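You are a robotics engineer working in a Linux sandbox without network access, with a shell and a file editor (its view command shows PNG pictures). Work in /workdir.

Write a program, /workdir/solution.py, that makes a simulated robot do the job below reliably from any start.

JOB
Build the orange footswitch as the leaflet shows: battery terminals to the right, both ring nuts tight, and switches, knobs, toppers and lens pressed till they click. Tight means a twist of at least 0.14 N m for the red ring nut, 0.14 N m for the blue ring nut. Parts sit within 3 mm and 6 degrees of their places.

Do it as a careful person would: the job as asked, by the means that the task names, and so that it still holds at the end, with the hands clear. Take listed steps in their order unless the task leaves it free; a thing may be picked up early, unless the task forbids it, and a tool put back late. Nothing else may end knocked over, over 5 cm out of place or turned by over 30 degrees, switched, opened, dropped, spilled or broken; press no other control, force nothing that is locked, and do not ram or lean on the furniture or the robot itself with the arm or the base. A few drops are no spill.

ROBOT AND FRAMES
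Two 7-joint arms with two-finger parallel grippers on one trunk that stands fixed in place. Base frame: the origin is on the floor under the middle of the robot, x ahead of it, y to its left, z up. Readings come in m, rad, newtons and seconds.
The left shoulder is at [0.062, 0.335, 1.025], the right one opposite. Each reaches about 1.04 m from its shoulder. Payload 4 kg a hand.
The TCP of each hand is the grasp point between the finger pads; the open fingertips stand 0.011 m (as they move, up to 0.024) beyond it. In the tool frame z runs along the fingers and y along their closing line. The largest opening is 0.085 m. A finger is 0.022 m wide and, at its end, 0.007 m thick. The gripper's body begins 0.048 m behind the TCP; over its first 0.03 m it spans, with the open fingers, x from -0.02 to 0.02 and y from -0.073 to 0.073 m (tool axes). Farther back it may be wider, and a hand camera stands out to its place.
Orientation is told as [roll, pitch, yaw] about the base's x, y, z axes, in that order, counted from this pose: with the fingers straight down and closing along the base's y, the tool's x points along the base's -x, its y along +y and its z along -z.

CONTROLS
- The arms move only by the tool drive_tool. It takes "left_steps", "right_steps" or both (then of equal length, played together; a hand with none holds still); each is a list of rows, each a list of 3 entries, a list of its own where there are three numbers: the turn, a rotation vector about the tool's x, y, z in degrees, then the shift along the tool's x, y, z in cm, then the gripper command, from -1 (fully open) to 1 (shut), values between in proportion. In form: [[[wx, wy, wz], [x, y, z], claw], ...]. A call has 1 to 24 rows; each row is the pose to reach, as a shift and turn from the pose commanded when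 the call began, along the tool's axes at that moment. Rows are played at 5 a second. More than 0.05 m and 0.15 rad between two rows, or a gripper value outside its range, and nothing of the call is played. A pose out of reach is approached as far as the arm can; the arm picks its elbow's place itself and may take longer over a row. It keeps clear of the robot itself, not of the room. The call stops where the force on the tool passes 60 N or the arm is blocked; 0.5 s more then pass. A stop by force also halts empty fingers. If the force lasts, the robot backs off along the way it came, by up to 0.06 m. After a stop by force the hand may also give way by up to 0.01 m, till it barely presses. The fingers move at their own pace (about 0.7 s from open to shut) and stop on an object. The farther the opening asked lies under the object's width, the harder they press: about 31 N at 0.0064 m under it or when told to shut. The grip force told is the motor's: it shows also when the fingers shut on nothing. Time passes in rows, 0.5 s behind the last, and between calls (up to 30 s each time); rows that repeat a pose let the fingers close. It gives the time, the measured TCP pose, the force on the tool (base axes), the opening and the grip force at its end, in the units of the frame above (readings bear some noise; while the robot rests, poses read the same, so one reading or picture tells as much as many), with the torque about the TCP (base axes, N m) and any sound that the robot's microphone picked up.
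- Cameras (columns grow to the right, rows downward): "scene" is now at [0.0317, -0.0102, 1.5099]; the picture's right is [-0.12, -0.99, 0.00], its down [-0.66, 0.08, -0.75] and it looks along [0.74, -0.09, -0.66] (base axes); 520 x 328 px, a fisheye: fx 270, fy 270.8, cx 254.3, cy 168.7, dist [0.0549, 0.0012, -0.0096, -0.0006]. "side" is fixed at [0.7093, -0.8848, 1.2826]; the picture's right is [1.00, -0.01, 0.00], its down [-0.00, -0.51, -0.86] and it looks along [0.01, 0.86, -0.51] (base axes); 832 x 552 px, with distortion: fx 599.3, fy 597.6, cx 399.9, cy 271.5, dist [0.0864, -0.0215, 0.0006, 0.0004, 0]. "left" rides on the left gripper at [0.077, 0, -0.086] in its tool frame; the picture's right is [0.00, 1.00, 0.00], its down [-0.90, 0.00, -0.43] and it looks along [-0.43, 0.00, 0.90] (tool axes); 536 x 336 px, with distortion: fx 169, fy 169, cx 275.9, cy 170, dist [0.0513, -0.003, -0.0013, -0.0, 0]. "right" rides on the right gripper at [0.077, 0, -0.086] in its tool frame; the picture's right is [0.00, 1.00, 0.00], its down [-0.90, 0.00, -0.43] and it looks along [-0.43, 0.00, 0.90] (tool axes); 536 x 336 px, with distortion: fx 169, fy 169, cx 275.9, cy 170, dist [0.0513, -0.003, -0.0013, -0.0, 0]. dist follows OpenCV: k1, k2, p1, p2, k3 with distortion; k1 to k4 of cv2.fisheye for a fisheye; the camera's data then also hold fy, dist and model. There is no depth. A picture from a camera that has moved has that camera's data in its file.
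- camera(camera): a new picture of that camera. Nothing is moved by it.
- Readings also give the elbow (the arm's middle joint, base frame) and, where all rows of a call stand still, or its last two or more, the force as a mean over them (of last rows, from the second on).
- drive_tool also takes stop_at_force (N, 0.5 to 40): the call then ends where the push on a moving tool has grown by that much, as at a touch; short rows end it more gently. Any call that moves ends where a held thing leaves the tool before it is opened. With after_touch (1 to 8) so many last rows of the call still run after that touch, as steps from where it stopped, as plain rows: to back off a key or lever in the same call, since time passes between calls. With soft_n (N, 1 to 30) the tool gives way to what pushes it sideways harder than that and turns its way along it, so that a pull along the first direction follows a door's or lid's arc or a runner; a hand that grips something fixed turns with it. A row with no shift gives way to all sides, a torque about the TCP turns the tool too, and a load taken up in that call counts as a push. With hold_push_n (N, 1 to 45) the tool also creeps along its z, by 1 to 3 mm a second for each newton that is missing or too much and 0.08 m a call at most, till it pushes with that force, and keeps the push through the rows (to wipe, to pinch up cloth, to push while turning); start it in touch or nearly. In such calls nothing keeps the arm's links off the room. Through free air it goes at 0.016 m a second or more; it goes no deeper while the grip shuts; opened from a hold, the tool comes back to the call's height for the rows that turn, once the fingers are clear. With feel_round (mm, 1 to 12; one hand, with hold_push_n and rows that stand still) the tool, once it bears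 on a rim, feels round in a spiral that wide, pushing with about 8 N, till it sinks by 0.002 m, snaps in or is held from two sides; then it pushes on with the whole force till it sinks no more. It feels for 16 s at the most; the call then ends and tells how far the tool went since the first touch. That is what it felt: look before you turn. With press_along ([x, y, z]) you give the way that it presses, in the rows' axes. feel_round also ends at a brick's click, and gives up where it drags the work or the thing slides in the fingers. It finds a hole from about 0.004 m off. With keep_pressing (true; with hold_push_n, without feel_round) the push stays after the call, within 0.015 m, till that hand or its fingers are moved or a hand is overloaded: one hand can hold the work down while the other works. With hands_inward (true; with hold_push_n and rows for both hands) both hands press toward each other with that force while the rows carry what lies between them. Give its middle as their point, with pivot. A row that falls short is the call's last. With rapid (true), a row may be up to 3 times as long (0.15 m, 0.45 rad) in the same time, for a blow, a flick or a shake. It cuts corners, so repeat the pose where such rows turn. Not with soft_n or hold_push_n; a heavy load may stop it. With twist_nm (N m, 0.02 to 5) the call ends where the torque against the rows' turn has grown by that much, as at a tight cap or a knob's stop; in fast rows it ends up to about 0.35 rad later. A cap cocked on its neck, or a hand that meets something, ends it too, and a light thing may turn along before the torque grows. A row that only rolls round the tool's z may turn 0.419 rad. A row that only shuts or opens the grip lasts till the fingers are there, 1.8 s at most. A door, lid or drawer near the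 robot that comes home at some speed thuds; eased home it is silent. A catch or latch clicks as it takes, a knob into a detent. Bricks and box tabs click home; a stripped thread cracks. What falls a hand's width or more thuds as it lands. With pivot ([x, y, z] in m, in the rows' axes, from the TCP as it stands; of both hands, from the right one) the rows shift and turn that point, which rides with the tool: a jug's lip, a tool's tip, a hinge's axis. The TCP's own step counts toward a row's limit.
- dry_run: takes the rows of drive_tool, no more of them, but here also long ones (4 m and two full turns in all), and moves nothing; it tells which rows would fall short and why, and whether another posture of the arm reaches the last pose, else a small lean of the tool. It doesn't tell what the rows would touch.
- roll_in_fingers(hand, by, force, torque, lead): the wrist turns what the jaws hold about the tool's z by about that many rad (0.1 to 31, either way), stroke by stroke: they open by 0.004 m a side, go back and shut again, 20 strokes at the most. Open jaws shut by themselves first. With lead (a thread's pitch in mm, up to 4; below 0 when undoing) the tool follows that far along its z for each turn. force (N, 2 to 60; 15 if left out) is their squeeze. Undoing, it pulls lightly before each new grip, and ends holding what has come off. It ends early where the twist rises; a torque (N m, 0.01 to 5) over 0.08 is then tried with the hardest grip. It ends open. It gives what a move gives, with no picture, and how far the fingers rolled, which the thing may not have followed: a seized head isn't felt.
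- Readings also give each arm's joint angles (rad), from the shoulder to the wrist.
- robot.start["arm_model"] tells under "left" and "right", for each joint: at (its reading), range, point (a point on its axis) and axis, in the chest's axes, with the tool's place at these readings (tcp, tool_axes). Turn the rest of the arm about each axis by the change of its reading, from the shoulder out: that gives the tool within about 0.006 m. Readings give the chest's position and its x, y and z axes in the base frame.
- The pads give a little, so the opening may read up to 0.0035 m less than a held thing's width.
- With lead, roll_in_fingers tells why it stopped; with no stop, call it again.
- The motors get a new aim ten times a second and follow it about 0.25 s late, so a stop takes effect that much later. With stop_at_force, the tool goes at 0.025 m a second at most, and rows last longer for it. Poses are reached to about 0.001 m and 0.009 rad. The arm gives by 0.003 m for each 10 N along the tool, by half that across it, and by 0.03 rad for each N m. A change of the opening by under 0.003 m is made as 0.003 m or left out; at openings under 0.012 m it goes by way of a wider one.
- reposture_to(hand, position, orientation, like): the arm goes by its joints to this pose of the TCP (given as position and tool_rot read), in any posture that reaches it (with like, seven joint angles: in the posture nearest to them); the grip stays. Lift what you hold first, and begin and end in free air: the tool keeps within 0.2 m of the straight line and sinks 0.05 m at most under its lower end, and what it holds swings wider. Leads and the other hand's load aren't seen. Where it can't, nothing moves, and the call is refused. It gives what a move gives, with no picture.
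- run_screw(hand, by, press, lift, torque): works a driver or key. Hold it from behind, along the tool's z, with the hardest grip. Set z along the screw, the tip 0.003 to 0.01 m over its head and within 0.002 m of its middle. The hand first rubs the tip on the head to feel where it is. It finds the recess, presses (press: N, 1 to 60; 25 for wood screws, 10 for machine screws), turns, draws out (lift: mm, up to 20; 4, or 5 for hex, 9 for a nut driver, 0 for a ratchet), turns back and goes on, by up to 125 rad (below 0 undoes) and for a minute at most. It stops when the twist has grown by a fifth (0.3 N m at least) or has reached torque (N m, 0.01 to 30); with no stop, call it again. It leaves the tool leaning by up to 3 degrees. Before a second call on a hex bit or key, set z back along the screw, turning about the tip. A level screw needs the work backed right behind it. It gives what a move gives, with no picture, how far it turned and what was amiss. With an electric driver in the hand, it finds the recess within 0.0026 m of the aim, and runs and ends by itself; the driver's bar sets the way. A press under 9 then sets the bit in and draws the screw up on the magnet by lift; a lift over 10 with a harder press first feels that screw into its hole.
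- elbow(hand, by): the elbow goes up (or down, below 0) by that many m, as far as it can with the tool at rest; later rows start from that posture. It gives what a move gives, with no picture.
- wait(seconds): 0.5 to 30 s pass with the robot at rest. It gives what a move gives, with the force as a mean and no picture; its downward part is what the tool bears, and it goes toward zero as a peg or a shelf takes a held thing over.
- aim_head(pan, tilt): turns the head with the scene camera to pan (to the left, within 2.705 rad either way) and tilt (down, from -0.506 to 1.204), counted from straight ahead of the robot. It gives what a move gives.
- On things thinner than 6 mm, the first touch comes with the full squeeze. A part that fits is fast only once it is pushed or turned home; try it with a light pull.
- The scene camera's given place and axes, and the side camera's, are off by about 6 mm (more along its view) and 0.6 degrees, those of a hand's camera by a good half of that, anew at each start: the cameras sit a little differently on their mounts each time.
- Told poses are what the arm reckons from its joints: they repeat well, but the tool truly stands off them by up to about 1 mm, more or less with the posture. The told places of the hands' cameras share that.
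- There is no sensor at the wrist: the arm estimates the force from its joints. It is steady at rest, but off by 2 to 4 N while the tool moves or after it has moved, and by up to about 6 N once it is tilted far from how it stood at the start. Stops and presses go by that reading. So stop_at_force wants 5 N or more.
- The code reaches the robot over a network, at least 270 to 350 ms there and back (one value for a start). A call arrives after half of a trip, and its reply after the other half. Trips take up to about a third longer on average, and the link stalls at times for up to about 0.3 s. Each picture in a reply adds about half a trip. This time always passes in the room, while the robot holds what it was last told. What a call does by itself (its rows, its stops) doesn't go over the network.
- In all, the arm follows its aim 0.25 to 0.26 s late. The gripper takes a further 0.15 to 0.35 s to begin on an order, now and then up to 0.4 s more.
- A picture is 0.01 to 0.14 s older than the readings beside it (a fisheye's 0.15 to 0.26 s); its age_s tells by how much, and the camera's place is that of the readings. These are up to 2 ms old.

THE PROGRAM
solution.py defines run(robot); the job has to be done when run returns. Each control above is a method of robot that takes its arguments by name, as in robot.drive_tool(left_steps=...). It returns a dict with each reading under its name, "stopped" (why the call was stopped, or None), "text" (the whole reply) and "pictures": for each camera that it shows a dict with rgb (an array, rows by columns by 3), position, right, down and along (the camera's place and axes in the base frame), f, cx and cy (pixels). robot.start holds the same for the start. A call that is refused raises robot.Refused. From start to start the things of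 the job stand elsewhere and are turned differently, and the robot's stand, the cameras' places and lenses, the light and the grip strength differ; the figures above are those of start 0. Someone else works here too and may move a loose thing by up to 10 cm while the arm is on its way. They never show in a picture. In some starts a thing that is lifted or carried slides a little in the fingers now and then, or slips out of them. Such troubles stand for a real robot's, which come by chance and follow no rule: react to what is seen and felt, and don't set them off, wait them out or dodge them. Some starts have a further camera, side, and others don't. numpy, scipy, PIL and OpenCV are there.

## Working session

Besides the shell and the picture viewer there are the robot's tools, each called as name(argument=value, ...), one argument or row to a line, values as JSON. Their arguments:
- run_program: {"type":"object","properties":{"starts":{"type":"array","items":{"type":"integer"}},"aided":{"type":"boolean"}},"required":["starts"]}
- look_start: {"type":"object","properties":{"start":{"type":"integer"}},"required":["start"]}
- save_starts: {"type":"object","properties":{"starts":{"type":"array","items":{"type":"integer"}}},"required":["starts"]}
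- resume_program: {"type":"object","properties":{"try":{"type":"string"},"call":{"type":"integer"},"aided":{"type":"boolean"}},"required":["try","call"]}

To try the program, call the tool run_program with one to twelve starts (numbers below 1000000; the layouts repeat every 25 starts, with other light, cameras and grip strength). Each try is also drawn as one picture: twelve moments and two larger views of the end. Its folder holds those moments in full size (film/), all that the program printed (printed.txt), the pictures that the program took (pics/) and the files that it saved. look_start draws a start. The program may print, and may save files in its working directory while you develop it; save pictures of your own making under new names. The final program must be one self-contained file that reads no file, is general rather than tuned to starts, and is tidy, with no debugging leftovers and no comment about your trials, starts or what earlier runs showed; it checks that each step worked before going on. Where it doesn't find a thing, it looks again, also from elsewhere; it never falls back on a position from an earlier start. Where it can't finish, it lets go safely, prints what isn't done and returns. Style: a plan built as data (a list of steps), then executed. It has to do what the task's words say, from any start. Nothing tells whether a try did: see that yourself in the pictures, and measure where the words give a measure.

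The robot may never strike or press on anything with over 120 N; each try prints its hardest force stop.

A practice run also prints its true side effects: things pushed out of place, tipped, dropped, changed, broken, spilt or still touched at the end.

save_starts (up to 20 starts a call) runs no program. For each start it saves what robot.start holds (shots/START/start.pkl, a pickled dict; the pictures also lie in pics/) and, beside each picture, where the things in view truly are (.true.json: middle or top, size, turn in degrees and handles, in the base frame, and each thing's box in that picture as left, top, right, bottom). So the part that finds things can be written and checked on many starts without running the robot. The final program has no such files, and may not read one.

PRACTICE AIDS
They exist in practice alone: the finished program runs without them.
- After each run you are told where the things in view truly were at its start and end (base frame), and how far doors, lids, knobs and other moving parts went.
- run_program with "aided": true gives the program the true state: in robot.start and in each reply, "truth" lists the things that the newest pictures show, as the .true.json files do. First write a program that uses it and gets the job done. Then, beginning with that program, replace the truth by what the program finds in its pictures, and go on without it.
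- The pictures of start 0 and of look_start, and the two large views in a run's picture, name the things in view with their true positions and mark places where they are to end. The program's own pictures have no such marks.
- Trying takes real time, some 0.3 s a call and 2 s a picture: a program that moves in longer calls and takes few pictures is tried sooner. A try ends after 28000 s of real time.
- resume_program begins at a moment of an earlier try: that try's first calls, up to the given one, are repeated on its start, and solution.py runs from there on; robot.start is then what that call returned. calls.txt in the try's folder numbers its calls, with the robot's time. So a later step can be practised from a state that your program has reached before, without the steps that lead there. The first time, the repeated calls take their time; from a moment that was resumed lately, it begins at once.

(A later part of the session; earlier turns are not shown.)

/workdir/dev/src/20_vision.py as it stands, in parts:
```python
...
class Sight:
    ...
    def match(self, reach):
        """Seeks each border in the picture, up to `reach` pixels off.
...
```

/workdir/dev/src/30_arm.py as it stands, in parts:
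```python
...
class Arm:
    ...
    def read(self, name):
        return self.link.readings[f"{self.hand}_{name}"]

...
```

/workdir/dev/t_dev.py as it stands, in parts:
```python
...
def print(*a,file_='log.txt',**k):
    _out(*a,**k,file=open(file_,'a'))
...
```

```bash
cd /workdir/dev; cp old/solution_042.py ../solution.py; awk '/===== 5/{p=1} p' ../runs/043_start12003/log.txt | cut -c1-170 | head -170
```

```text
===== 5 washer call 282 clock 616.6 real 506 cpu 45
examine washer 2 0.78 (0.7858,-0.2710,0.7669) up [0.05 0.2  0.98] yaw 9
   TRUE nylon washer [-0.2 -1.   0.9] tilt 0 11.9 yaw -90.0 8.8 [0.765, 0.767]
examine washer 3 0.78 (0.7864,-0.2709,0.7668) up [-0.13  0.09  0.99] yaw 6
   TRUE nylon washer [ 0.4 -0.9  0.8] tilt 0 8.9 yaw -90.0 6.2 [0.765, 0.767]
plan cost 0.4 41.0 False
move right (0.785,-0.269,0.785) 141/5/2 (0.691,0.070,0.822) 150/14/0
hover 0.58 (0.7861,-0.2710,0.7668) up [-0.13  0.09  0.99] yaw -18 [-0.3 -0.1  0. ]
wrong width 0.0
examine washer 2 0.81 (0.7865,-0.2698,0.7667) up [ 0.05 -0.21  0.98] yaw -5
   TRUE nylon washer [ 0.5 -0.8  0.7] tilt 0 12.4 yaw -91.0 -5.3 [0.765, 0.767]
examine washer 3 0.8 (0.7880,-0.2693,0.7626) up [-0.  0.  1.] yaw -0
   TRUE nylon washer [ 2.  -0.3 -3.4] tilt 0 0.0 yaw -91.0 -0.3 [0.765, 0.767]
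plan cost 0.1 7.7 True
move right (0.787,-0.271,0.780) 240/7/0 (0.694,0.065,0.821) 240/7/0
hover 0.8 (0.7856,-0.2696,0.7626) up [-0.  0.  1.] yaw -5 [-2.4 -0.3  0. ]
grip 24.8 [-0. -0. -0.] [0.  0.3 0. ]
in hand 0.61 0.64 [ 0.3 -0.1  1.7] [0.  0.6 0. ] 24.8 [1.03]
   truth nylon washer [-0.1 -1.8 -5.3] tilt 3 0.8 yaw -98.0 0.1
plate [0.9 0.5] -0.21 0.69
above [-0.   0.5 28.6] allowed 9.8 [0.5 1.5 0.6] False
rim [0.1 0.3 9.9] allowed 9.8 [-1.1  1.5  2.7] False
  call 317 stopped in row 8 (right hand): it sank and bears again, or is held from two sides; the commanded pose is now t []
touch [ 0.2 -1.1  1.1] allowed 9.8 [0.  1.3 3.8] False
plate [ 0.7 -0.1] 0.0 0.9
mounted 0.56 0.68 [ 0.9 -2.7 -2.2] [2.6 1.  0.1]
   TRUE nylon washer [ 1.5 -0.5 -4.7] tilt 0 0.0 yaw -97.0 -90.4 [0.8, 0.802]
plate [-0.6  0.2] -0.08 0.55
mounted 0.56 0.59 [0.4 0.3 1.6] [-0.3  1.  -0.1]
   TRUE nylon washer [ 1.  -0.3 -4.7] tilt 0 0.0 yaw -97.0 -90.5 [0.8, 0.802]
===== 6 washer call 326 clock 715.0 real 590 cpu 46
examine washer 2 0.8 (0.7861,-0.1907,0.7674) up [ 0.03 -0.23  0.97] yaw 2
   TRUE nylon washer [ 0.1 -0.7  1.4] tilt 0 13.5 yaw -90.0 2.3 [0.765, 0.767]
examine washer 3 0.78 (0.7878,-0.1900,0.7626) up [-0.  0.  1.] yaw 1
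   TRUE nylon washer [ 1.8 -0.  -3.4] tilt 0 0.0 yaw -90.0 0.8 [0.765, 0.767]
plan cost 0.3 37.8 False
move right (0.786,-0.191,0.780) 196/7/0 (0.694,-0.071,0.821) 240/7/0
hover 0.75 (0.7848,-0.1906,0.7626) up [-0.  0.  1.] yaw -2 [-3.  -0.5  0. ]
grip 25.2 [0.1 0.  0. ] [0.  0.2 0. ]
in hand 0.28 0.68 [1.6 0.  4.7] [ 0.   0.6 -0. ] 25.2 [0.97]
   truth nylon washer [-1.3 -2.7 -7. ] tilt 2 0.4 yaw -55.0 45.0
plate [0.4 0.1] 0.15 0.59
above [ 0.   0.7 29.2] allowed 7.4 [0.7 2.5 0.6] False
rim [ 0.7 -0.2  8.9] allowed 7.4 [-1.3  0.3  1.2] False
  call 344 stopped in row 8 (right hand): it sank and bears again, or is held from two sides; the commanded pose is now t []
touch [ 2.7 -1.5 -0.8] allowed 7.4 [-1.   1.5  1.7] False
plate [-0.9 -0.2] 0.09 0.63
mounted 0.66 0.9 [-1.1 -3.7 -2.9] [ 3.3 -1.8 -0.2]
   TRUE nylon washer [-0.4  0.7 -4.7] tilt 0 0.0 yaw -54.0 -90.2 [0.8, 0.802]
plate [0.  0.2] -0.06 0.89
mounted 0.66 0.7 [ 0.1 -0.4  3.1] [ 1.3 -2.3  0. ]
   TRUE nylon washer [-0.4  0.9 -4.7] tilt 0 0.0 yaw -54.0 -90.3 [0.8, 0.802]
===== 7 red ring nut call 350 clock 770.2 real 647 cpu 47
examine red ring nut 2 0.93 (0.7409,-0.2090,0.7576) up [-0.  0.  1.] yaw -2
   TRUE red ring nut [-0.1 -1.  -3.4] tilt 0 0.0 yaw -143.0 -2.2 [0.757, 0.765]
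plan cost 0.1 1.1 True
move right (0.738,-0.210,0.780) 208/7/0 (0.693,0.065,0.832) 225/7/0
hover 0.88 (0.7409,-0.2090,0.7576) up [-0.  0.  1.] yaw -6 [-0.  0.  0.]
wrong width 0.0
examine red ring nut 2 0.93 (0.7413,-0.2088,0.7576) up [-0.  0.  1.] yaw 2
   TRUE red ring nut [ 0.3 -0.8 -3.4] tilt 0 0.0 yaw -143.0 1.7 [0.757, 0.765]
plan cost 0.1 1.3 True
move right (0.740,-0.206,0.780) 122/7/0 (0.693,0.067,0.832) 180/7/0
hover 0.86 (0.7413,-0.2088,0.7576) up [-0.  0.  1.] yaw 3 [0. 0. 0.]
wrong width 0.0
examine red ring nut 2 0.93 (0.7415,-0.2090,0.7576) up [-0.  0.  1.] yaw 3
   TRUE red ring nut [-0.5 -1.  -3.4] tilt 0 0.0 yaw -142.0 2.7 [0.757, 0.765]
plan cost 0.2 1.2 True
move right (0.740,-0.211,0.780) 243/7/0 (0.694,0.065,0.832) 240/7/0
hover 0.85 (0.7415,-0.2090,0.7576) up [-0.  0.  1.] yaw 3 [0. 0. 0.]
  call 381 stopped in row 1 (right hand): the held thing left the tool; the commanded pose is now the measured one []
wrong width 0.0
examine red ring nut 2 0.92 (0.7388,-0.2073,0.7576) up [-0.  0.  1.] yaw 2
   TRUE red ring nut [-0.2 -1.3 -3.4] tilt 0 0.0 yaw -142.0 1.7 [0.757, 0.765]
plan cost 0.1 1.2 True
move right (0.736,-0.206,0.780) 152/7/0 (0.693,0.067,0.832) 180/7/0
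hover 0.82 (0.7388,-0.2073,0.7576) up [-0.  0.  1.] yaw 3 [-0.  0.  0.]
  call 392 stopped in row 1 (right hand): the held thing left the tool; the commanded pose is now the measured one []
wrong width 0.0
examine red ring nut 2 0.91 (0.7396,-0.2070,0.7576) up [-0.  0.  1.] yaw 2
   TRUE red ring nut [-0.4 -1.  -3.4] tilt 0 0.0 yaw -137.0 1.8 [0.757, 0.765]
plan cost 0.2 1.4 True
move right (0.740,-0.210,0.780) 272/7/0 (0.694,0.065,0.832) 240/7/0
hover 0.87 (0.7396,-0.2070,0.7576) up [-0.  0.  1.] yaw 3 [-0.  0.  0.]
wrong width 0.0
examine red ring nut 2 0.93 (0.7402,-0.2067,0.7576) up [-0.  0.  1.] yaw -4
   TRUE red ring nut [-0.8 -0.7 -3.4] tilt 0 0.0 yaw -136.0 -3.8 [0.757, 0.765]
plan cost 0.1 1.1 True
move right (0.737,-0.206,0.780) 176/7/0 (0.693,0.067,0.832) 195/7/0
hover 0.86 (0.7402,-0.2066,0.7576) up [-0.  0.  1.] yaw -4 [-0.  0.  0.]
wrong width 0.0
examine red ring nut 2 0.94 (0.7406,-0.2063,0.7576) up [-0.  0.  1.] yaw 1
   TRUE red ring nut [-0.4 -0.3 -3.4] tilt 0 0.0 yaw -137.0 0.6 [0.757, 0.765]
plan cost 0.1 1.3 True
move right (0.740,-0.209,0.780) 76/-7/0 (0.694,0.065,0.832) 60/-7/0
hover 0.93 (0.7406,-0.2063,0.7576) up [-0.  0.  1.] yaw 1 [-0. -0.  0.]
wrong width 0.0
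examine red ring nut 2 0.94 (0.7407,-0.2064,0.7576) up [-0.  0.  1.] yaw 3
   TRUE red ring nut [-0.3 -1.4 -3.4] tilt 0 0.0 yaw -137.0 3.2 [0.757, 0.765]
plan cost 0.6 1.6 True
move right (0.740,-0.204,0.780) 93/7/0 (0.693,0.067,0.832) 195/7/0
hover 0.9 (0.7407,-0.2064,0.7576) up [-0.  0.  1.] yaw 4 [-0.  0.  0.]
wrong width 0.0
Setback with the red ring nut: the red ring nut couldn't be got into a good grip
  survey red ring nut (0.7421,-0.2050,0.7576) up [-0.  0.  1.] yaw 2
  survey blue ring nut (0.7211,-0.2696,0.7576) up [-0.  0.  1.] yaw -9
  survey knob (0.7234,-0.3610,0.7626) up [-0.  0.  1.] yaw -0
  survey knob (0.7797,-0.3397,0.7626) up [-0.  0.  1.] yaw 3
  survey knob (0.5448,0.6184,0.7511) up [1. 0. 0.] yaw -75
  survey red topper (0.6073,-0.1929,0.7597) up [-0.  0.  1.] yaw 2
  survey blue topper (0.6214,-0.2621,0.7597) up [-0.  0.  1.] yaw -8
  survey lens (0.6462,-0.3367,0.7600) up [-0.  0.  1.] yaw 1
examine red ring nut 2 0.94 (0.7415,-0.2062,0.7576) up [-0.  0.  1.] yaw 6
   TRUE red ring nut [-0.5 -1.2 -3.4] tilt 0 0.0 yaw -137.0 6.1 [0.757, 0.765]
plan cost 0.4 1.7 True
move right (0.740,-0.208,0.780) 51/-7/0 (0.694,0.065,0.832) 60/-7/0
hover 0.93 (0.7415,-0.2062,0.7576) up [-0.  0.  1.] yaw 9 [-0.  0.  0.]
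wrong width 0.0
examine red ring nut 2 0.93 (0.7420,-0.2053,0.7576) up [-0.  0.  1.] yaw 3
   TRUE red ring nut [-0.  -1.3 -3.4] tilt 0 0.0 yaw -134.0 3.5 [0.757, 0.765]
plan cost 0.9 1.9 True
move right (0.744,-0.208,0.780) 303/7/0 (0.693,0.067,0.832) 180/7/0
hover 0.88 (0.7420,-0.2053,0.7576) up [-0.  0.  1.] yaw 6 [0. 0. 0.]
wrong width 0.0
examine red ring nut 2 0.94 (0.7414,-0.2057,0.7576) up [-0.  0.  1.] yaw -5
   TRUE red ring nut [-0.6 -0.7 -3.4] tilt 0 0.0 yaw -134.0 -4.9 [0.757, 0.765]
plan cost 0.8 1.8 True
move right (0.744,-0.207,0.780) 325/7/0 (0.693,0.066,0.832) 210/7/0
hover 0.87 (0.7414,-0.2057,0.7576) up [-0.  0.  1.] yaw -8 [-0. -0.  0.]
wrong width 0.0
examine red ring nut 2 0.91 (0.7418,-0.2051,0.7576) up [-0.  0.  1.] yaw -1
   TRUE red ring nut [-0.2 -1.1 -3.4] tilt 0 0.0 yaw -134.0 -1.3 [0.757, 0.765]
plan cost 0.7 2.2 True
move right (0.739,-0.204,0.780) 344/-7/0 (0.693,0.067,0.832) 0/-7/0
hover 0.9 (0.7419,-0.2051,0.7576) up [-0.  0.  1.] yaw -6 [ 0. -0.  0.]
wrong width 0.0
examine red ring nut 2 0.93 (0.7430,-0.2032,0.7576) up [-0.  0.  1.] yaw 1
   TRUE red ring nut [ 0.  -1.2 -3.4] tilt 0 0.0 yaw -134.0 0.8 [0.757, 0.765]
plan cost 4.7 11.1 True
move right (0.741,-0.198,0.781) 286/-14/0 (0.690,0.070,0.833) 330/-14/0
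hover 0.9 (0.7430,-0.2032,0.7576) up [-0.  0.  1.] yaw -1 [0. 0. 0.]
wrong width 0.0
examine red ring nut 2 0.94 (0.7425,-0.2038,0.7576) up [-0.  0.  1.] yaw -4
   TRUE red ring nut [-0.5 -0.8 -3.4] tilt 0 0.0 yaw -133.0 -3.6 [0.757, 0.765]
plan cost 4.8 11.4 True
move right (0.745,-0.209,0.781) 116/-14/0 (0.695,0.061,0.833) 90/-14/0
hover 0.91 (0.7425,-0.2038,0.7576) up [-0.  0.  1.] yaw -3 [0. 0. 0.]
wrong width 0.0
examine red ring nut 2 0.93 (0.7426,-0.2031,0.7576) up [-0.  0.  1.] yaw 5
   TRUE red ring nut [-0.4 -1.1 -3.4] tilt 0 0.0 yaw -134.0 4.6 [0.757, 0.765]
plan cost 5.0 11.5 True
move right (0.738,-0.199,0.781) 320/-14/0 (0.690,0.070,0.833) 330/-14/0
hover 0.89 (0.7426,-0.2031,0.7576) up [-0.  0.  1.] yaw 3 [-0. -0.  0.]
wrong width 0.0
examine red ring nut 2 0.94 (0.7432,-0.2027,0.7576) up [-0.  0.  1.] yaw 5
   TRUE red ring nut [ 0.2 -0.7 -3.4] tilt 0 0.0 yaw -133.0 5.4 [0.757, 0.765]
plan cost 6.2 12.8 True
move right (0.744,-0.208,0.781) 95/-14/0 (0.690,0.070,0.833) 330/-14/0
hover 0.92 (0.7432,-0.2026,0.7576) up [-0.  0.  1.] yaw 6 [-0.  0.  0.]
wrong width 0.0
Setback with the red ring nut: the red ring nut couldn't be got into a good grip
  survey red ring nut (0.7446,-0.2010,0.7576) up [-0.  0.  1.] yaw 1
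  survey blue ring nut (0.7211,-0.2698,0.7576) up [-0.  0.  1.] yaw -2
  survey knob (0.7230,-0.3612,0.7626) up [-0.  0.  1.] yaw 2
  survey knob (0.7795,-0.3399,0.7626) up [-0.  0.  1.] yaw -1
  survey knob (0.6866,-0.3597,0.7584) up [-0.    0.03  1.  ] yaw -1
  survey red topper (0.6074,-0.1929,0.7597) up [-0.  0.  1.] yaw -5
  survey blue topper (0.6213,-0.2623,0.7597) up [-0.  0.  1.] yaw 1
  survey lens (0.6460,-0.3369,0.7600) up [-0.  0.  1.] yaw 0
examine red ring nut 2 0.94 (0.7437,-0.2019,0.7576) up [-0.  0.  1.] yaw 2
```

```bash
cd /workdir/runs; head -3 043_start12003/log.txt; sed -n '/^35[1-9] /p;/^36[0-2] /p' 043_start12003/replies.txt | cut -c1-260; echo; python3 - <<'E'
import glob,re,numpy as np
D=[]
for f in sorted(glob.glob('*/log.txt')):
    z=re.findall(r'calib (\w+) [\d.]+ \[\s*([\d.]+)\s+(-?[\d.]+)\s+([\d.]+)\s*\]',open(f).read())
    if len(z)>=2: D.append((f[:16],float(z[0][3]),float(z[1][3])))
d=np.array([x[1:] for x in D]);print(len(d),((d-.757)*1e3).mean(0),((d-.757)*1e3).std(0));print(np.sort(((d[:,0]-d[:,1])*1e3).round(1)))
print(np.sort(((d[:,0]-.757)*1e3).round(1)))
E
```

```text
calib right 0.79 [ 0.696  -0.001   0.7523] -89.87
calib left 0.65 [ 0.6948 -0.0005  0.755 ] -90.12
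battery (0.7582,0.4092,0.7585) up [ 0.29 -0.12  0.95] yaw -64
351  right_steps=11 |t 773.9 [0.7423, -0.2049, 0.7926] [-0.003, -0.002, 1.833] [0.4, 0.3, -0.6] [0.06, 0.25, -0.06] 0.0852 0.1 [0.441, -0.246, 1.1829] [0.23, 1.182, 0.187, 0.656, -0.18, 1.311, -1.421]
353  right_steps=20 |t 779.4 [0.7389, -0.2127, 0.7931] [0.0, -0.002, -2.618] [1.3, 1.3, -1.0] [-0.05, 0.34, 0.01] 0.0852 0.0 [0.445, -0.282, 1.1881] [0.136, 1.175, -0.113, 0.677, 0.108, 1.295, 0.314]
355  right_steps=7 |t 783.4 [0.7419, -0.2093, 0.8124] [0.002, 0.122, -2.657] [-1.3, 0.6, -0.5] [0.17, 0.11, -0.01] 0.0451 0.0 [0.4239, -0.296, 1.2339] [0.108, 1.052, -0.131, 0.899, 0.087, 1.079, 0.283]
357  right_steps=3 |t 786.0 [0.7417, -0.2096, 0.8017] [0.002, 0.122, -2.657] [0.7, 1.0, -0.3] [-0.1, 0.11, 0.09] 0.0364 0.1 [0.4258, -0.296, 1.229] [0.108, 1.065, -0.129, 0.908, 0.089, 1.058, 0.283]
358  right_steps=3 stop_at_force=10 |t 787.5 [0.7421, -0.2088, 0.788] [0.002, 0.122, -2.657] [-0.6, 0.6, 1.6] [-0.07, 0.07, 0.0] 0.0364 0.1 [0.4301, -0.2951, 1.2231] [0.108, 1.082, -0.129, 0.916, 0.089, 1.031, 0.281]
359  right_steps=1 |t 789.2 [0.7422, -0.2086, 0.7898] [0.002, 0.122, -2.657] [0.0, 1.2, 1.9] [0.13, -0.09, 0.02] 0.0 15.3 [0.429, -0.295, 1.2239] [0.108, 1.08, -0.129, 0.915, 0.089, 1.033, 0.281]
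360  right_steps=1 |t 791.0 [0.7418, -0.2089, 0.7884] [0.002, 0.122, -2.657] [0.4, 2.1, -0.2] [-0.07, 0.1, -0.07] 0.036 0.0 [0.429, -0.295, 1.2239] [0.108, 1.08, -0.129, 0.918, 0.089, 1.03, 0.281]
361  right_steps=3 stop_at_force=20 |t 792.5 [0.742, -0.2089, 0.8016] [0.002, 0.124, -2.657] [0.4, 1.8, -1.4] [-0.09, 0.09, -0.13] 0.036 0.1 [0.4258, -0.2959, 1.2291] [0.108, 1.065, -0.129, 0.909, 0.087, 1.054, 0.283]
362  right_steps=7 |t 795.7 [0.7398, -0.2101, 0.7935] [-0.004, 0.002, -2.62] [0.6, 0.6, 1.3] [-0.03, 0.16, -0.04] 0.0848 0.1 [0.445, -0.2811, 1.187] [0.14, 1.176, -0.113, 0.67, 0.105, 1.299, 0.311]

103 [0.33106796 0.07184466] [1.20266929 1.14776418]
[-2.7 -1.6 -1.5 -1.5 -1.2 -1.1 -1.  -1.  -0.8 -0.7 -0.6 -0.6 -0.5 -0.4
 -0.4 -0.4 -0.4 -0.3 -0.3 -0.3 -0.3 -0.3 -0.3 -0.3 -0.3 -0.2 -0.2 -0.2
 -0.2 -0.1 -0.1 -0.1 -0.1  0.   0.   0.   0.   0.   0.   0.   0.1  0.1
  0.1  0.1  0.1  0.1  0.1  0.1  0.2  0.2  0.2  0.2  0.2  0.2  0.3  0.3
  0.3  0.3  0.3  0.3  0.3  0.3  0.3  0.4  0.4  0.4  0.4  0.5  0.5  0.5
  0.6  0.6  0.6  0.6  0.7  0.7  0.7  0.8  0.8  0.8  0.8  0.8  0.9  0.9
  0.9  0.9  0.9  1.   1.   1.   1.1  1.2  1.2  1.2  1.2  1.3  1.4  1.8
  1.9  1.9  2.3  2.4  4. ]
[-9.2 -4.7 -0.7 -0.7 -0.7 -0.7 -0.7 -0.5 -0.5 -0.4 -0.3 -0.3 -0.3 -0.3
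 -0.3 -0.3  0.   0.   0.   0.   0.   0.   0.   0.1  0.1  0.1  0.1  0.1
  0.2  0.2  0.2  0.3  0.3  0.3  0.3  0.3  0.3  0.3  0.3  0.3  0.4  0.4
  0.4  0.4  0.4  0.4  0.4  0.4  0.4  0.5  0.5  0.5  0.5  0.5  0.5  0.6
  0.6  0.6  0.6  0.6  0.6  0.6  0.6  0.6  0.6  0.7  0.7  0.7  0.7  0.7
  0.7  0.7  0.7  0.7  0.8  0.8  0.8  0.8  0.9  0.9  0.9  0.9  0.9  0.9
  0.9  1.   1.   1.   1.   1.   1.   1.   1.1  1.1  1.1  1.1  1.3  1.3
  1.5  1.7  1.7  1.8  1.8]
```

```bash
cd /workdir/runs; awk '/===== 7/{p=1} p' 043_start12003/log.txt | grep -v "survey\|^examine\|TRUE\|^hover\|^plan cost" | cut -c1-170 | tail -n +36 | head -130; grep -n "tip_depth" -A6 ../dev/src/20_vision.py | head -60
```

```text
wrong width 0.0
Setback with the red ring nut: the red ring nut couldn't be got into a good grip
move right (0.746,-0.204,0.780) 137/-7/0 (0.694,0.065,0.832) 60/-7/0
wrong width 0.0
move right (0.741,-0.203,0.780) 213/7/0 (0.694,0.065,0.832) 240/7/0
wrong width 0.0
move right (0.745,-0.198,0.780) 244/-7/0 (0.693,0.067,0.832) 0/-7/0
wrong width 0.0
move right (0.738,-0.198,0.780) 155/7/0 (0.693,0.067,0.832) 180/7/0
  call 622 stopped in row 1 (right hand): the held thing left the tool; the commanded pose is now the measured one []
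wrong width 0.0
move right (0.742,-0.196,0.780) 185/7/0 (0.694,0.065,0.832) 240/7/0
wrong width 0.0
move right (0.743,-0.197,0.780) 47/-7/0 (0.693,0.067,0.832) 0/-7/0
wrong width 0.0
move right (0.743,-0.192,0.780) 122/7/0 (0.693,0.067,0.832) 180/7/0
  call 660 stopped in row 1 (right hand): the held thing left the tool; the commanded pose is now the measured one []
wrong width 0.0
move right (0.747,-0.192,0.780) 343/-7/0 (0.693,0.067,0.832) 0/-7/0
wrong width 0.0
Setback with the red ring nut: the red ring nut couldn't be got into a good grip
move right (0.744,-0.208,0.775) 246/66/0 False
wrong width 0.0
move right (0.750,-0.182,0.781) 321/-14/0 (0.690,0.070,0.833) 330/-14/0
wrong width 0.0
move right (0.753,-0.185,0.780) 177/7/0 (0.694,0.065,0.832) 240/7/0
wrong width 0.0
move right (0.754,-0.183,0.780) 154/7/0 (0.694,0.065,0.832) 240/7/0
wrong width 0.0
move left (0.741,-0.184,0.777) 170/60/-7 False
grip 24.0 [ 1.8 -0.   3.1] [ 0.  -1.3  0. ]
stop (0.606,-0.046,0.776) 201/60/0
in hand 0.83 0.95 [-0.7 -0.  -1.6] [-0.   0.9  0. ] 24.0 [1.34]
   truth red ring nut [ 1.5  1.6 -2.1] tilt 3 0.8 yaw -71.0 30.2
move left (0.617,-0.042,0.779) 35/0/0 (0.695,0.067,0.831) 45/0/0
grip 22.3 [ 0.1 -0.   0. ] [ 0. -0.  0.]
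in hand 0.91 0.91 [-0.3 -0.   0. ] [-0.  -0.7  0. ] 22.3 [1.3]
   truth red ring nut [-0.3 -0.  -2.4] tilt 0 0.5 yaw -69.0 14.6
plate [-0.2 -0.3] 0.14 0.72
above [ 0.   0.2 20.1] allowed 4.0 [-0.6  4.2  1.1] False
touch [ 0.2 -0.1 -0.8] allowed 4.0 [-0.1  1.   3.3] False
plate [ 0.1 -0. ] 0.18 0.72
mounted 0.9 0.93 [ 0.2 -0.3 -1.1] [-0.1  0.1  0. ]
plate [-0.1  0.2] 0.02 0.82
nut 3.9 False
nut 1.4 False
nut -1.1 False
  call 834 the grip shut on nothing []
nut -2.0 False
  call 842 the grip shut on nothing []
nut -2.0 False
  call 850 the grip shut on nothing []
nut -1.9 False
move left (0.695,0.067,0.831) 45/0/0 False
wrong width 8.9
move right (0.688,0.072,0.828) 155/45/0 False
move left (0.698,0.068,0.824) 148/0/0 False
grip 23.6 [0. 0. 0.] [0. 0. 0.]
stop (0.621,0.040,0.779) 45/0/0
  call 894 stopped in row 5 (left hand): the held thing left the tool; the commanded pose is now the measured one []
Setback with the red ring nut: the red ring nut slipped in the fingers
seek red ring nut [0.69 0.06 0.75] (0.6585,0.0830,0.7744) up [ 0.99  0.13 -0.  ] yaw 73
seek red ring nut [0.66 0.08 0.75] False
seek red ring nut [0.66 0.08 0.75] False
seek red ring nut [0.7  0.16 0.75] False
seek red ring nut [ 0.7  -0.    0.75] (0.6633,0.0516,0.7655) up [1. 0. 0.] yaw 114
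seek red ring nut [ 0.61 -0.18  0.75] False
seek red ring nut [ 0.61 -0.18  0.75] False
seek red ring nut [ 0.56 -0.16  0.75] False
seek red ring nut [ 0.7  -0.16  0.75] False
seek red ring nut [ 0.56 -0.32  0.75] False
seek red ring nut [ 0.7  -0.32  0.75] False
seek red ring nut [ 0.56 -0.    0.75] False
seek red ring nut [ 0.7  -0.    0.75] False
seek red ring nut [ 0.84 -0.16  0.75] False
seek red ring nut [ 0.84 -0.32  0.75] False
seek red ring nut [ 0.84 -0.    0.75] False
seek red ring nut [ 0.56 -0.48  0.75] False
seek red ring nut [ 0.7  -0.48  0.75] False
seek red ring nut [0.56 0.16 0.75] False
seek red ring nut [0.7  0.16 0.75] False
seek red ring nut [ 0.84 -0.48  0.75] False
seek red ring nut [0.84 0.16 0.75] False
seek red ring nut [0.56 0.32 0.75] False
seek red ring nut [0.7  0.32 0.75] False
seek red ring nut [0.84 0.32 0.75] False
seek red ring nut [0.56 0.48 0.75] False
seek red ring nut [0.7  0.48 0.75] (0.7045,0.1019,0.7666) up [-0.  0.  1.] yaw 1
Setback with the red ring nut: the red ring nut isn't to be made out
seek red ring nut [0.7  0.1  0.75] (0.7046,0.0956,0.7745) up [1. 0. 0.] yaw -32
move right (0.690,0.069,0.831) 296/18/7 False
wrong width 9.6
move left (0.692,0.078,0.831) 105/2/2 False
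grip 23.6 [ 0.2  0.  -0. ] [0.  0.1 0. ]
stop (0.620,0.041,0.779) 270/-7/0
  call 1115 stopped in row 4 (left hand): the held thing left the tool; the commanded pose is now the measured one []
Setback with the red ring nut: the red ring nut slipped in the fingers
seek red ring nut [0.69 0.08 0.75] (0.6870,0.0860,0.8084) up [ 0.02 -0.    1.  ] yaw 2
move left (0.689,0.085,0.830) 270/1/-2 False
grip 22.3 [0.3 0.  0. ] [ 0.  -0.4  0. ]
stop (0.620,0.039,0.778) 90/0/0
  call 1156 stopped in row 6 (left hand): the held thing left the tool; the commanded pose is now the measured one []
Setback with the red ring nut: the red ring nut slipped in the fingers
move left (0.687,0.095,0.831) 68/3/1 False
grip 24.0 [-0. -0. -0.] [0.  0.3 0. ]
stop (0.621,0.119,0.779) 120/0/0
  call 1198 stopped in row 10 (left hand): the held thing left the tool; the commanded pose is now the measured one []
Setback with the red ring nut: the red ring nut slipped in the fingers
===== end call 1200 clock 2822.4 real 2244 cpu 163 MB 368
11:def tip_depth(width):
12-    """How far the fingertips stand beyond the TCP at this opening."""
13-    return np.sqrt(0.05715 ** 2 - (width / 2 - 0.0055) ** 2) - 0.0329
14-
15-
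16-def finger_bodies(width):
17-    """Convex bodies that enclose the two fingers and the palm, in the tool frame."""
18:    w, tip = width / 2 / MM, tip_depth(width) / MM
19-    one = [box(22, (w, w + 7.5), (tip - 38, tip)),
20-           box(16, (w, w + 15), (tip - 45, tip - 12)),
21-           np.vstack([box(36, (w + 1, w + 22), (tip - 52, tip - 37)), box(39, (6, 22), (-85, -75)),
22-                      box(28, (w + 20, w + 32), (tip - 62, tip - 45)), box(28, (30, 64), (-95, -65))])]
23-    return one + [b * [1, -1, 1] for b in one] + [box(40, 76, (-95, -48))]
24-
--
28:    w, tip = width / 2 / MM + 0.1, tip_depth(width) / MM + 0.9
29-    a = np.radians([0, 30, 60, 90])
30-    corner = np.c_[5.7 + 5.3 * np.cos(a), tip - 5.3 + 5.3 * np.sin(a)]
31-    x, z = np.vstack([[[11, tip - 25]], corner, corner[::-1] * [-1, 1], [[-11, tip - 25]]]).T
32-    kind = Kind([Piece(np.vstack([np.c_[x, np.full(10, side * y), z] for y in (w, w + 6)]) * MM, "finger")
33-                 for side in (1, -1)])
34-
```

```bash
cd /workdir/runs; grep -A1 -E "^(1[0-9]|2[0-9]|35[1-5]) " 043_start12003/replies.txt | grep -B1 view | cut -c1-110 | head -50; cat ../dev/src/20_vision.py
```

```text
11  right_steps=14 |t 29.2 [0.6434, -0.0068, 0.8525] [-0.002, 0.0, 3.14] [-0.2, 0.6, 3.8] [0.15, 0.05, -0.01] 
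  view 2 right (0.639,-0.007,0.845) 180/0/0
13  right_steps=14 |t 33.5 [0.698, -0.1126, 0.8528] [0.0, -0.004, -1.567] [-1.1, 2.2, 0.0] [-0.18, 0.02, -0.03
  view 3 right (0.698,-0.117,0.845) 270/0/0
15  right_steps=4 |t 36.0 [0.7592, -0.1999, 0.8828] [0.0, 0.0, -1.569] [0.7, 0.4, 1.3] [0.13, 0.06, -0.11] 0.0
  view 4 right (0.759,-0.204,0.875) 270/0/0
17  right_steps=5 |t 39.1 [0.6196, -0.2881, 0.8837] [0.002, 0.0, -1.569] [1.1, 1.3, 0.8] [0.06, 0.4, -0.01] 0.
  view 5 right (0.619,-0.292,0.876) 270/0/0
19  right_steps=5 |t 41.8 [0.7603, -0.3785, 0.883] [-0.002, 0.0, -1.569] [0.6, 2.3, 1.4] [-0.21, 0.14, 0.06] 0
  view 6 right (0.760,-0.383,0.876) 270/0/0
21  right_steps=5 |t 44.7 [0.6393, -0.4676, 0.8831] [0.0, 0.0, -1.569] [-0.3, 2.3, 0.0] [-0.19, 0.1, -0.01] 0.
  view 7 right (0.639,-0.472,0.876) 270/0/0
--
24  left_steps=14 |t 53.1 [0.6836, -0.0253, 0.845] [0.002, 0.005, -1.566] [-0.7, 1.6, 1.9] [-0.29, -0.09, -0.0
  view 8 left (0.683,-0.027,0.841) 270/0/0
26  left_steps=14 |t 57.4 [0.6418, -0.0033, 0.8484] [0.0, 0.002, -3.134] [-0.8, -1.1, 0.4] [0.31, -0.05, 0.0] 
  view 9 left (0.640,-0.003,0.844) 180/0/0
28  left_steps=14 |t 61.8 [0.6956, 0.1028, 0.8486] [-0.003, 0.004, 1.569] [-1.9, 1.5, 2.5] [-0.31, -0.22, 0.19
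  view 10 left (0.696,0.104,0.845) 90/0/0
--
351  right_steps=11 |t 773.9 [0.7423, -0.2049, 0.7926] [-0.003, -0.002, 1.833] [0.4, 0.3, -0.6] [0.06, 0.25, -
  view 80 right (0.741,-0.201,0.785) 105/0/0
353  right_steps=20 |t 779.4 [0.7389, -0.2127, 0.7931] [0.0, -0.002, -2.618] [1.3, 1.3, -1.0] [-0.05, 0.34, 0.
  view 81 right (0.735,-0.215,0.785) 210/0/0
355  right_steps=7 |t 783.4 [0.7419, -0.2093, 0.8124] [0.002, 0.122, -2.657] [-1.3, 0.6, -0.5] [0.17, 0.11, -0
  view 82 right (0.739,-0.211,0.804) 208/7/0


# ------------------------------------------------------------------ the gripper

_LOOK = np.arcsin(0.4303)
MOUNT = pose([0.077, 0, -0.0864], np.array([[0, 1, 0], [-np.cos(_LOOK), 0, -np.sin(_LOOK)],
                                            [-np.sin(_LOOK), 0, np.cos(_LOOK)]]).T)
WIDEST = 0.085


def tip_depth(width):
    """How far the fingertips stand beyond the TCP at this opening."""
    return np.sqrt(0.05715 ** 2 - (width / 2 - 0.0055) ** 2) - 0.0329


def finger_bodies(width):
    """Convex bodies that enclose the two fingers and the palm, in the tool frame."""
    w, tip = width / 2 / MM, tip_depth(width) / MM
    one = [box(22, (w, w + 7.5), (tip - 38, tip)),
           box(16, (w, w + 15), (tip - 45, tip - 12)),
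           np.vstack([box(36, (w + 1, w + 22), (tip - 52, tip - 37)), box(39, (6, 22), (-85, -75)),
                      box(28, (w + 20, w + 32), (tip - 62, tip - 45)), box(28, (30, 64), (-95, -65))])]
    return one + [b * [1, -1, 1] for b in one] + [box(40, 76, (-95, -48))]


def pads(width):
    """The two finger pads as a shape in the tool frame; only their inner edges and tips show clearly."""
    w, tip = width / 2 / MM + 0.1, tip_depth(width) / MM + 0.9
    a = np.radians([0, 30, 60, 90])
    corner = np.c_[5.7 + 5.3 * np.cos(a), tip - 5.3 + 5.3 * np.sin(a)]
    x, z = np.vstack([[[11, tip - 25]], corner, corner[::-1] * [-1, 1], [[-11, tip - 25]]]).T
    kind = Kind([Piece(np.vstack([np.c_[x, np.full(10, side * y), z] for y in (w, w + 6)]) * MM, "finger")
                 for side in (1, -1)])

    def clear(P):
        x, y, z = (P / MM).T
        return (z > tip - 24) & ((abs(y) < w + 0.01) & (x < 10.9) | (z > tip - 5.4) & (x > 5.6))

    return kind, clear


# ------------------------------------------------------------------ pictures

BENCH_HEIGHT = 0.757
BOARD_COLOUR = np.array([0.90, 0.73, 0.55])
# Hue from, hue to (degrees) and least saturation, once the board has been balanced to BOARD_COLOUR.
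HUES = {"red": (-25, 16, 0.36), "orange": (13, 28, 0.55), "yellow": (38, 65, 0.52),
        "green": (62, 160, 0.17), "teal": (160, 198, 0.25), "blue": (196, 325, 0.24)}
DETAILS = {"cap", "hole", "busy", "recess"}


def ramp(x, at, width):
    return np.clip((x - at) / width + 0.5, 0, 1)


def to_hsv(rgb):
    hsv = cv2.cvtColor(np.asarray(rgb, np.float32).reshape(1, -1, 3), cv2.COLOR_RGB2HSV)
    return np.moveaxis(hsv.reshape(rgb.shape), -1, 0)


def likeness(rgb, colour):
    """How well each pixel fits the named colour, from 0 to 1."""
    hue, sat, val = to_hsv(rgb)
    if colour == "dark":
        return ramp(-val, -0.39, 0.16) * ramp(-sat * val, -0.17, 0.06)
    if colour in ("finger", "hole"):
        return ramp(-val, -0.55, 0.45)
    if colour in ("white", "cap"):
        return ramp(-sat, -0.24, 0.14) * ramp(val, 0.55, 0.2)
    low, high, least = HUES[colour]
    # Shaded sides take on the board's tint: blue turns a dull purple, red turns brown.
    if colour == "blue":
        least = np.interp(hue, (235, 260), (least, 0.11))
    if colour == "red":
        high, least = np.interp(val, (0.3, 0.5), (21, high)), np.interp(wrap(hue, 360), (14, 19), (least, 0.58))
    off = np.abs(wrap(hue - (low + high) / 2, 360))
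    return ramp(-off, -(high - low) / 2, 6) * ramp(sat, least, 0.14) * ramp(val, 0.07, 0.06)


def fill(image, points, value):
    """Paints the convex hull of the points."""
    hull = cv2.convexHull(np.clip(points, -4000, 4000).astype(np.float32))
    cv2.fillConvexPoly(image, np.round(hull * 8).astype(np.int32), value, shift=3)
    return image


def disc(radius):
    return cv2.getStructuringElement(cv2.MORPH_ELLIPSE, (2 * radius + 1,) * 2)


class Camera:
    """What is known of a hand camera: its true place on the tool and how it renders the board."""

    def __init__(self):
        self.mount, self.board = MOUNT, None


class View:
    """A picture of a hand camera, freed of lens distortion and balanced on the board's colour."""

    def __init__(self, picture, camera, width):
        self.camera, self.width = camera, width
        self.focal = np.array([picture["f"], picture.get("fy", picture["f"])])
        self.centre = np.array([picture["cx"], picture["cy"]])
        axes = np.array([picture["right"], picture["down"], picture["along"]]).T
        self.tool = pose(picture["position"], turn(turn_of(axes))) @ inv(MOUNT)
        raw = np.asarray(picture["rgb"], np.float32) / 255
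        self.size = np.array(raw.shape[1::-1])
        K = np.vstack([np.c_[np.diag(self.focal), self.centre], EZ])
        source = cv2.initUndistortRectifyMap(K, np.array(picture.get("dist", np.zeros(5)), float), None, K,
                                             tuple(self.size.tolist()), cv2.CV_32FC2)[0]
        raw = np.clip(cv2.remap(raw, source, None, cv2.INTER_CUBIC, borderMode=cv2.BORDER_REPLICATE), 0, 1)
        self.framed = ((source > 2) & (source < self.size - 3)).all(-1)
        self.free = self.framed & ~self.paint(finger_bodies(width), inv(camera.mount), 3)
        self.balance(raw)
        self.rgb = (raw * (BOARD_COLOUR / camera.board)).astype(np.float32)
        self.maps = {}

    @property
    def eye(self):
        return self.tool @ self.camera.mount

    def lift(self):
        """How much to brighten each pixel where the ground is dim, so that only what is darker still looks dark."""
        level = np.maximum(cv2.GaussianBlur(self.rgb.max(-1), (0, 0), 0.6), ~self.free)
        return np.maximum(0.85 / (cv2.morphologyEx(level, cv2.MORPH_CLOSE, np.ones((37, 37))) + 0.01), 1)

    def balance(self, raw):
        """Follows how the camera renders the board, which takes up most of its first picture of the bench."""
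        rows, cols = np.mgrid[2:self.size[1]:4, 2:self.size[0]:4].reshape(2, -1)
        x, y, _ = self.on_level(np.c_[cols, rows], BENCH_HEIGHT).T
        colours, bench = raw[rows, cols], self.free[rows, cols] & (x > 0.55) & (x < 0.83)
        if self.camera.board is None:
            self.camera.board = np.median(colours[bench & (abs(y) < 0.3)], 0)
        hue, sat, val = to_hsv(colours * (BOARD_COLOUR / self.camera.board))
        colours = colours[bench & (hue > 20) & (hue < 44) & (sat > 0.24) & (sat < 0.54) & (val > 0.35)]
        if len(colours) > 150:
            unclipped = colours[colours[:, 0] < 0.98]
            tints = unclipped if len(unclipped) > 60 else colours
            self.camera.board = np.median(tints / tints[:, 1:2], 0) * np.percentile(colours[:, 1], 60)

    def pixels(self, C):
        """Pixels of points given in the camera's frame."""
        return C[..., :2] / np.maximum(C[..., 2:], 0.004) * self.focal + self.centre

    def project(self, X):
        return self.pixels(apply(inv(self.eye), X))

    def on_level(self, uv, z):
        eye = self.eye
        rays = np.c_[(uv - self.centre) / self.focal, np.ones(len(uv))] @ eye[:3, :3].T
        return eye[:3, 3] + rays * ((z - eye[2, 3]) / np.minimum(rays[:, 2], -1e-3))[:, None]

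    def at(self, image, uv):
        """The image's values at these pixels; zero outside it."""
        inside = ((uv > -0.5) & (uv < self.size - 0.5)).all(-1)
        cols, rows = np.moveaxis(np.round(np.where(inside[..., None], uv, 0)).astype(int), -1, 0)
        return image[rows, cols] * inside

    def paint(self, bodies, place, grow):
        """Mask of convex bodies whose frame has this place in the camera's frame."""
        mask = np.zeros(self.size[::-1], np.uint8)
        for corners in bodies:
            fill(mask, self.pixels(apply(place, corners)), 1)
        return cv2.dilate(mask, disc(grow)) > 0

    def map(self, colour):
        """Each pixel's likeness to a colour, to fine detail ("busy"), or to a dark recess in a bright colour."""
        if colour not in self.maps:
            smooth = cv2.GaussianBlur(self.rgb, (0, 0), 0.6)
            if colour == "busy":
                level = np.log(smooth.max(-1) + 0.1)
                slope = np.hypot(cv2.Sobel(level, -1, 1, 0), cv2.Sobel(level, -1, 0, 1)) / 8
                self.maps[colour] = ramp(cv2.blur(slope, (3, 3)), 0.05, 0.06)
            elif colour == "recess":
                coloured = np.max([self.map("red"), self.map("blue"),
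                                   cv2.morphologyEx(self.map("yellow"), cv2.MORPH_CLOSE, disc(4))], 0)
                level = smooth.max(-1) * coloured
                filled = cv2.morphologyEx(level, cv2.MORPH_CLOSE, disc(6))
                self.maps[colour] = cv2.dilate(ramp((filled - level) / (filled + 0.02), 0.12, 0.16), disc(1)) * coloured
            elif colour == "dark":
                self.maps[colour] = likeness(smooth * self.lift[..., None], colour)
            else:
                self.maps[colour] = likeness(smooth, colour)
        return self.maps[colour]

    def sample(self, uv):
        return cv2.remap(self.rgb, uv.astype(np.float32), None, cv2.INTER_LINEAR, borderMode=cv2.BORDER_REPLICATE)


# ------------------------------------------------------------------ matching shapes to pictures

class Sight:
    """How a shape should appear in a view. `place` is its pose in the camera's frame.

    Only the pixels in `free` count, and only the points of the shape that `clear` accepts.
    """

    def __init__(self, view, kind, place, free, clear=None):
        self.view, self.kind, self.place, self.free, self.clear = view, kind, place, free, clear
        self.colours = [None] + [{"recess": kind.colour, "busy": None, "hole": None}.get(p.colour, p.colour)
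                                 for p in kind.pieces]

    def pixels(self, P):
        return self.view.pixels(apply(self.place, P))

    def draw(self):
        """The window that holds the shape, its magnification, and the number of the piece at each place."""
        view, pieces = self.view, self.kind.pieces
        outlines = [self.pixels(p.corners) for p in pieces]
        margin = 2 + 0.005 * view.focal[0] / max(self.place[2, 3], 0.05)
        corners = np.vstack(outlines)
        low = np.clip(corners.min(0) - margin, 0, view.size - 2).astype(int)
        high = np.clip(corners.max(0) + margin, low + 2, view.size).astype(int)
        zoom = int(np.clip(150 // (high - low).max(), 1, 4))
        labels = np.zeros((high - low)[::-1] * zoom, np.uint8)
        eye = inv(self.place)[2, 3]

        def distance(n):
            z = pieces[n].corners[:, 2]
            return max(z.min() - eye, eye - z.max(), 0)

        def inset(uv):
            uv = (uv - low + 0.5) * zoom - 0.5
            outward = uv - uv.mean(0)
            return uv - 0.45 * outward / (np.linalg.norm(outward, axis=1, keepdims=True) + 1e-9)

        for n in sorted(range(len(pieces)), key=distance, reverse=True):
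            fill(labels, inset(outlines[n]), n + 1)
            if pieces[n].bore:
                near, far = (fill(np.zeros_like(labels), inset(self.pixels(ring)), 1) for ring in self.kind.bores[n])
                labels[(near & far) > 0] = 0
        return np.s_[low[1]:high[1], low[0]:high[0]], zoom, labels

    def tally(self):
        """Areas in pixels: where drawing and picture share the shape's colour, where either has it,
        where details are drawn, and where they are found."""
        window, _, labels = self.draw()
        free, own = self.free[window], self.kind.colour

        def share(chosen):
            image = cv2.LUT(labels, np.r_[chosen, np.zeros(256 - len(chosen))].astype(np.float32))
            return cv2.resize(image, free.shape[::-1], interpolation=cv2.INTER_AREA)

        drawn = cv2.GaussianBlur(share([c == own for c in self.colours]), (3, 3), 0.6) * free
        seen = self.view.map(own)[window] * free
        sums = np.array([(drawn * seen).sum(), (drawn ** 2 + seen ** 2 - drawn * seen).sum(), 0, 0])
        for detail in {p.colour for p in self.kind.pieces} & DETAILS:
            drawn = share([False] + [p.colour == detail for p in self.kind.pieces]) * free
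            sums[2:] += drawn.sum(), (drawn * self.view.map(detail)[window]).sum()
        return sums

    def rim(self, corners, spacing=1.5):
        """Points along the outline of a convex body, with their pixels and outward normals."""
        uv = self.pixels(corners)
        tails = cv2.convexHull(uv.astype(np.float32), returnPoints=False)[:, 0]
        heads = np.roll(tails, -1)
        sides = uv[heads] - uv[tails]
        lengths = np.linalg.norm(sides, axis=1) + 1e-9
        ends = np.cumsum(np.minimum(lengths, 600))
        along = np.arange(spacing / 2, ends[-1], max(spacing, ends[-1] / 250))
        k = np.searchsorted(ends, along)
        t = 1 - (ends[k] - along) / np.minimum(lengths, 600)[k]
        P = corners[tails[k]] + t[:, None] * (corners[heads[k]] - corners[tails[k]])
        return P, self.pixels(P), np.c_[sides[k, 1], -sides[k, 0]] / lengths[k, None]

    def borders(self):
        """Yields the visible borders of each colour: the colour, points, pixels, and normals out of it."""
        window, zoom, labels = self.draw()
        low, colours = np.array([window[1].start, window[0].start]), np.array(self.colours, object)

        def label(uv):
            zoomed = np.round((uv - low + 0.5) * zoom - 0.5)
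            cols, rows = np.clip(zoomed, 0, np.array(labels.shape[::-1]) - 1).astype(int).T
            return labels[rows, cols]

        for n, piece in enumerate(self.kind.pieces):
            for corners, sense in [(piece.corners, 1)] + [(ring, -1) for ring in self.kind.bores[n]]:
                P, uv, normal = self.rim(corners)
                normal = normal * sense
                inner, outer = label(uv - normal), label(uv + normal)
                keep = (inner == n + 1) & (colours[inner] != colours[outer]) & (apply(self.place, P)[:, 2] > 0.02)
                keep &= self.view.at(self.free, uv + 2 * normal) & self.view.at(self.free, uv - 2 * normal)
                if self.clear:
                    keep &= self.clear(P)
                if self.colours[n + 1] is None:
                    colour, normal, keep = self.kind.colour, -normal, keep & (colours[outer] == self.kind.colour)
                else:
                    colour = self.colours[n + 1]
                if keep.any():
                    yield colour, P[keep], uv[keep], normal[keep]

    def match(self, reach):
        """Seeks each border in the picture, up to `reach` pixels off.

        Returns a row of point, pixel and normal for each find, and how many points were tried.
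        """
        steps = np.arange(-reach - 2.5, reach + 2.6, 0.5)
        k = np.arange(5, len(steps) - 5)
        finds, tried = [np.zeros((0, 7))], 0
        for colour, P, uv, normal in self.borders():
            profile = self.view.sample(uv[:, None] + steps[:, None] * normal[:, None])
            if colour == "dark":
                profile *= self.view.at(self.view.lift, uv)[:, None, None]
            sums = np.cumsum(np.c_[np.zeros(len(P)), likeness(profile, colour)], 1)
            drop = ((sums[:, k] - sums[:, k - 4]) - (sums[:, k + 5] - sums[:, k + 1])) / 4
            best = np.argmax(drop * (1 - 0.3 * (steps[k] / reach) ** 2), 1)
            rows, near = np.arange(len(P)), k[best][:, None] + np.arange(-3, 4)
            slope = ((profile[rows[:, None], near + 1] - profile[rows[:, None], near - 1]) ** 2).sum(-1)
            weight = slope ** 2 * np.array([0.2, 0.6, 1, 1, 1, 0.6, 0.2]) + 1e-12
            edge = uv + ((weight * steps[near]).sum(1) / weight.sum(1))[:, None] * normal
            finds.append(np.c_[P, edge, normal][(drop[rows, best] > 0.4) & self.view.at(self.free, edge)])
            tried += len(P)
        return np.vstack(finds), tried


def score(sights):
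    """How well the pictures show the shape: about 0.9 for a match, 0 for nothing."""
    shared, either, detailed, found = sum(sight.tally() for sight in sights) + np.zeros(4)
    return shared / (either + 10) + 0.2 * (found - 0.4 * detailed) / (detailed + 0.02 * either + 1)


def fit(sights, spread, reaches=(5, 3, 2), worth=np.inf):
    """Finds the numbers x for which the borders of sights(x) lie on the pictures' edges.

    `spread` tells how far each number may be from zero, and all edges together count as `worth`
    measurements at most. Returns x and the share of the borders that lies on an edge.
    """
    spread = np.asarray(spread, float)
    x, share = np.zeros(len(spread)), 0.0
    for reach in reaches:
        finds, tried = zip(*[sight.match(reach) for sight in sights(x)])
        if sum(map(len, finds)) < 8:
            return x, 0.0

        def misses(x):
            return np.concatenate([((sight.pixels(f[:, :3]) - f[:, 3:5]) * f[:, 5:]).sum(1)
                                   for sight, f in zip(sights(x), finds)])

        r = misses(x)
        J = np.stack([(misses(x + 1e-5 * e) - r) / 1e-5 for e in np.eye(len(x))], 1)
        step = np.zeros(len(x))
        for _ in range(6):
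            weight = min(worth / len(r), 1) / (1 + ((r + J @ step) / (0.25 * reach)) ** 2)
            step = -np.linalg.solve(J.T @ (J * weight[:, None]) + np.diag(spread ** -2),
                                    J.T @ (weight * r) + x / spread ** 2)
        x = x + step
        share = float((np.abs(r + J @ step) < 1.0).sum() / sum(tried))
    return x, share
```

```bash
cd /workdir/runs; python3 - <<'E'
import glob,re,numpy as np
from scipy.spatial.transform import Rotation as Ro
out={}
for f in sorted(glob.glob('*/replies.txt')):
    L=open(f).read().split('\n');D={'left':[],'right':[]}
    for a,b in zip(L,L[1:]):
        m=re.match(r'\s+view \d+ (\w+) \(([-\d.]+),([-\d.]+),([-\d.]+)\)',b)
        if m and m.group(1)+'_steps' in a:
            v=re.findall(r'\[([-\d., e]+)\]',a.split('|t')[1])
            p,r=[np.array(eval(x)) for x in v[:2]]
            R=Ro.from_euler('xyz',r).as_matrix()@np.diag([-1,1,-1])
            D[m.group(1)].append(R.T@(np.array(m.groups()[1:],float)-p)*1e3)
    if D['left'] and D['right']: out[f.split('/')[0].split('start')[1]]=(f[:3],np.mean(D['left'],0).round(1),np.mean(D['right'],0).round(1),np.std(D['right'],0).round(1))
big=[(k,v) for k,v in out.items() if max(abs(v[1]).max(),abs(v[2]).max())>1]
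print(len(out),len(big))
for k,v in big[:40]: print(k,*v)
print([ (k,v[1].tolist(),v[2].tolist()) for k,v in list(out.items())[:5]])
E
cat 042_start12003/pics/000_right.json | tr -d ' \n'; echo; cat 042_start12004/pics/000_right.json | tr -d ' \n'; echo; cat ../start0/pics/000_right.json | tr -d ' \n'
```

```text
81 4
1005 023 [-0.2 -0.   0.1] [1.3 0.  0.5] [0.4 0.6 0.3]
7003 025 [-2.2  0.   4.4] [ 0.1  0.  -0.5] [0.6 0.3 0.3]
89 033 [-0.  -0.   0.2] [ 1.8 -0.2  0.3] [0.7 0.9 0.5]
12003 043 [-1.8 -0.1  3.8] [-4.2 -0.2  7.6] [0.4 0.5 0.4]
[('5', [-0.1, -0.1, 0.1], [-0.6, -0.1, -0.4]), ('102', [0.1, 0.0, 0.1], [-0.4, 0.2, -0.6]), ('111', [-0.3, -0.1, 0.1], [-0.1, -0.3, -0.4]), ('120', [-0.1, -0.2, 0.1], [-0.1, 0.1, -0.5]), ('100', [-0.1, -0.0, 0.1], [-0.4, 0.1, -0.4])]
{"position":[0.4019,-0.2644,1.1634],"right":[0.0018,1.0,-0.0004],"down":[0.9011,-0.0015,0.4337],"along":[0.4337,-0.0012,-0.9011],"f":169.0,"cx":275.9,"cy":170.0,"fy":169.0,"dist":[0.0513,-0.003,-0.0013,-0.0,0],"model":"radial","age_s":0.039}
{"position":[0.3802,-0.2941,1.1432],"right":[0.0027,1.0,-0.0008],"down":[0.9028,-0.0021,0.4302],"along":[0.4302,-0.0018,-0.9028],"f":169.0,"cx":275.9,"cy":170.0,"fy":169.0,"dist":[0.0513,-0.003,-0.0013,-0.0,0],"model":"radial","age_s":0.018}
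{"position":[0.3838,-0.2869,1.1857],"right":[0.0024,1.0,0.003],"down":[0.9019,-0.0034,0.4318],"along":[0.4319,0.0016,-0.9019],"f":169.0,"cx":275.9,"cy":170.0,"fy":169.0,"dist":[0.0513,-0.003,-0.0013,-0.0,0],"model":"radial","age_s":0.024}
```

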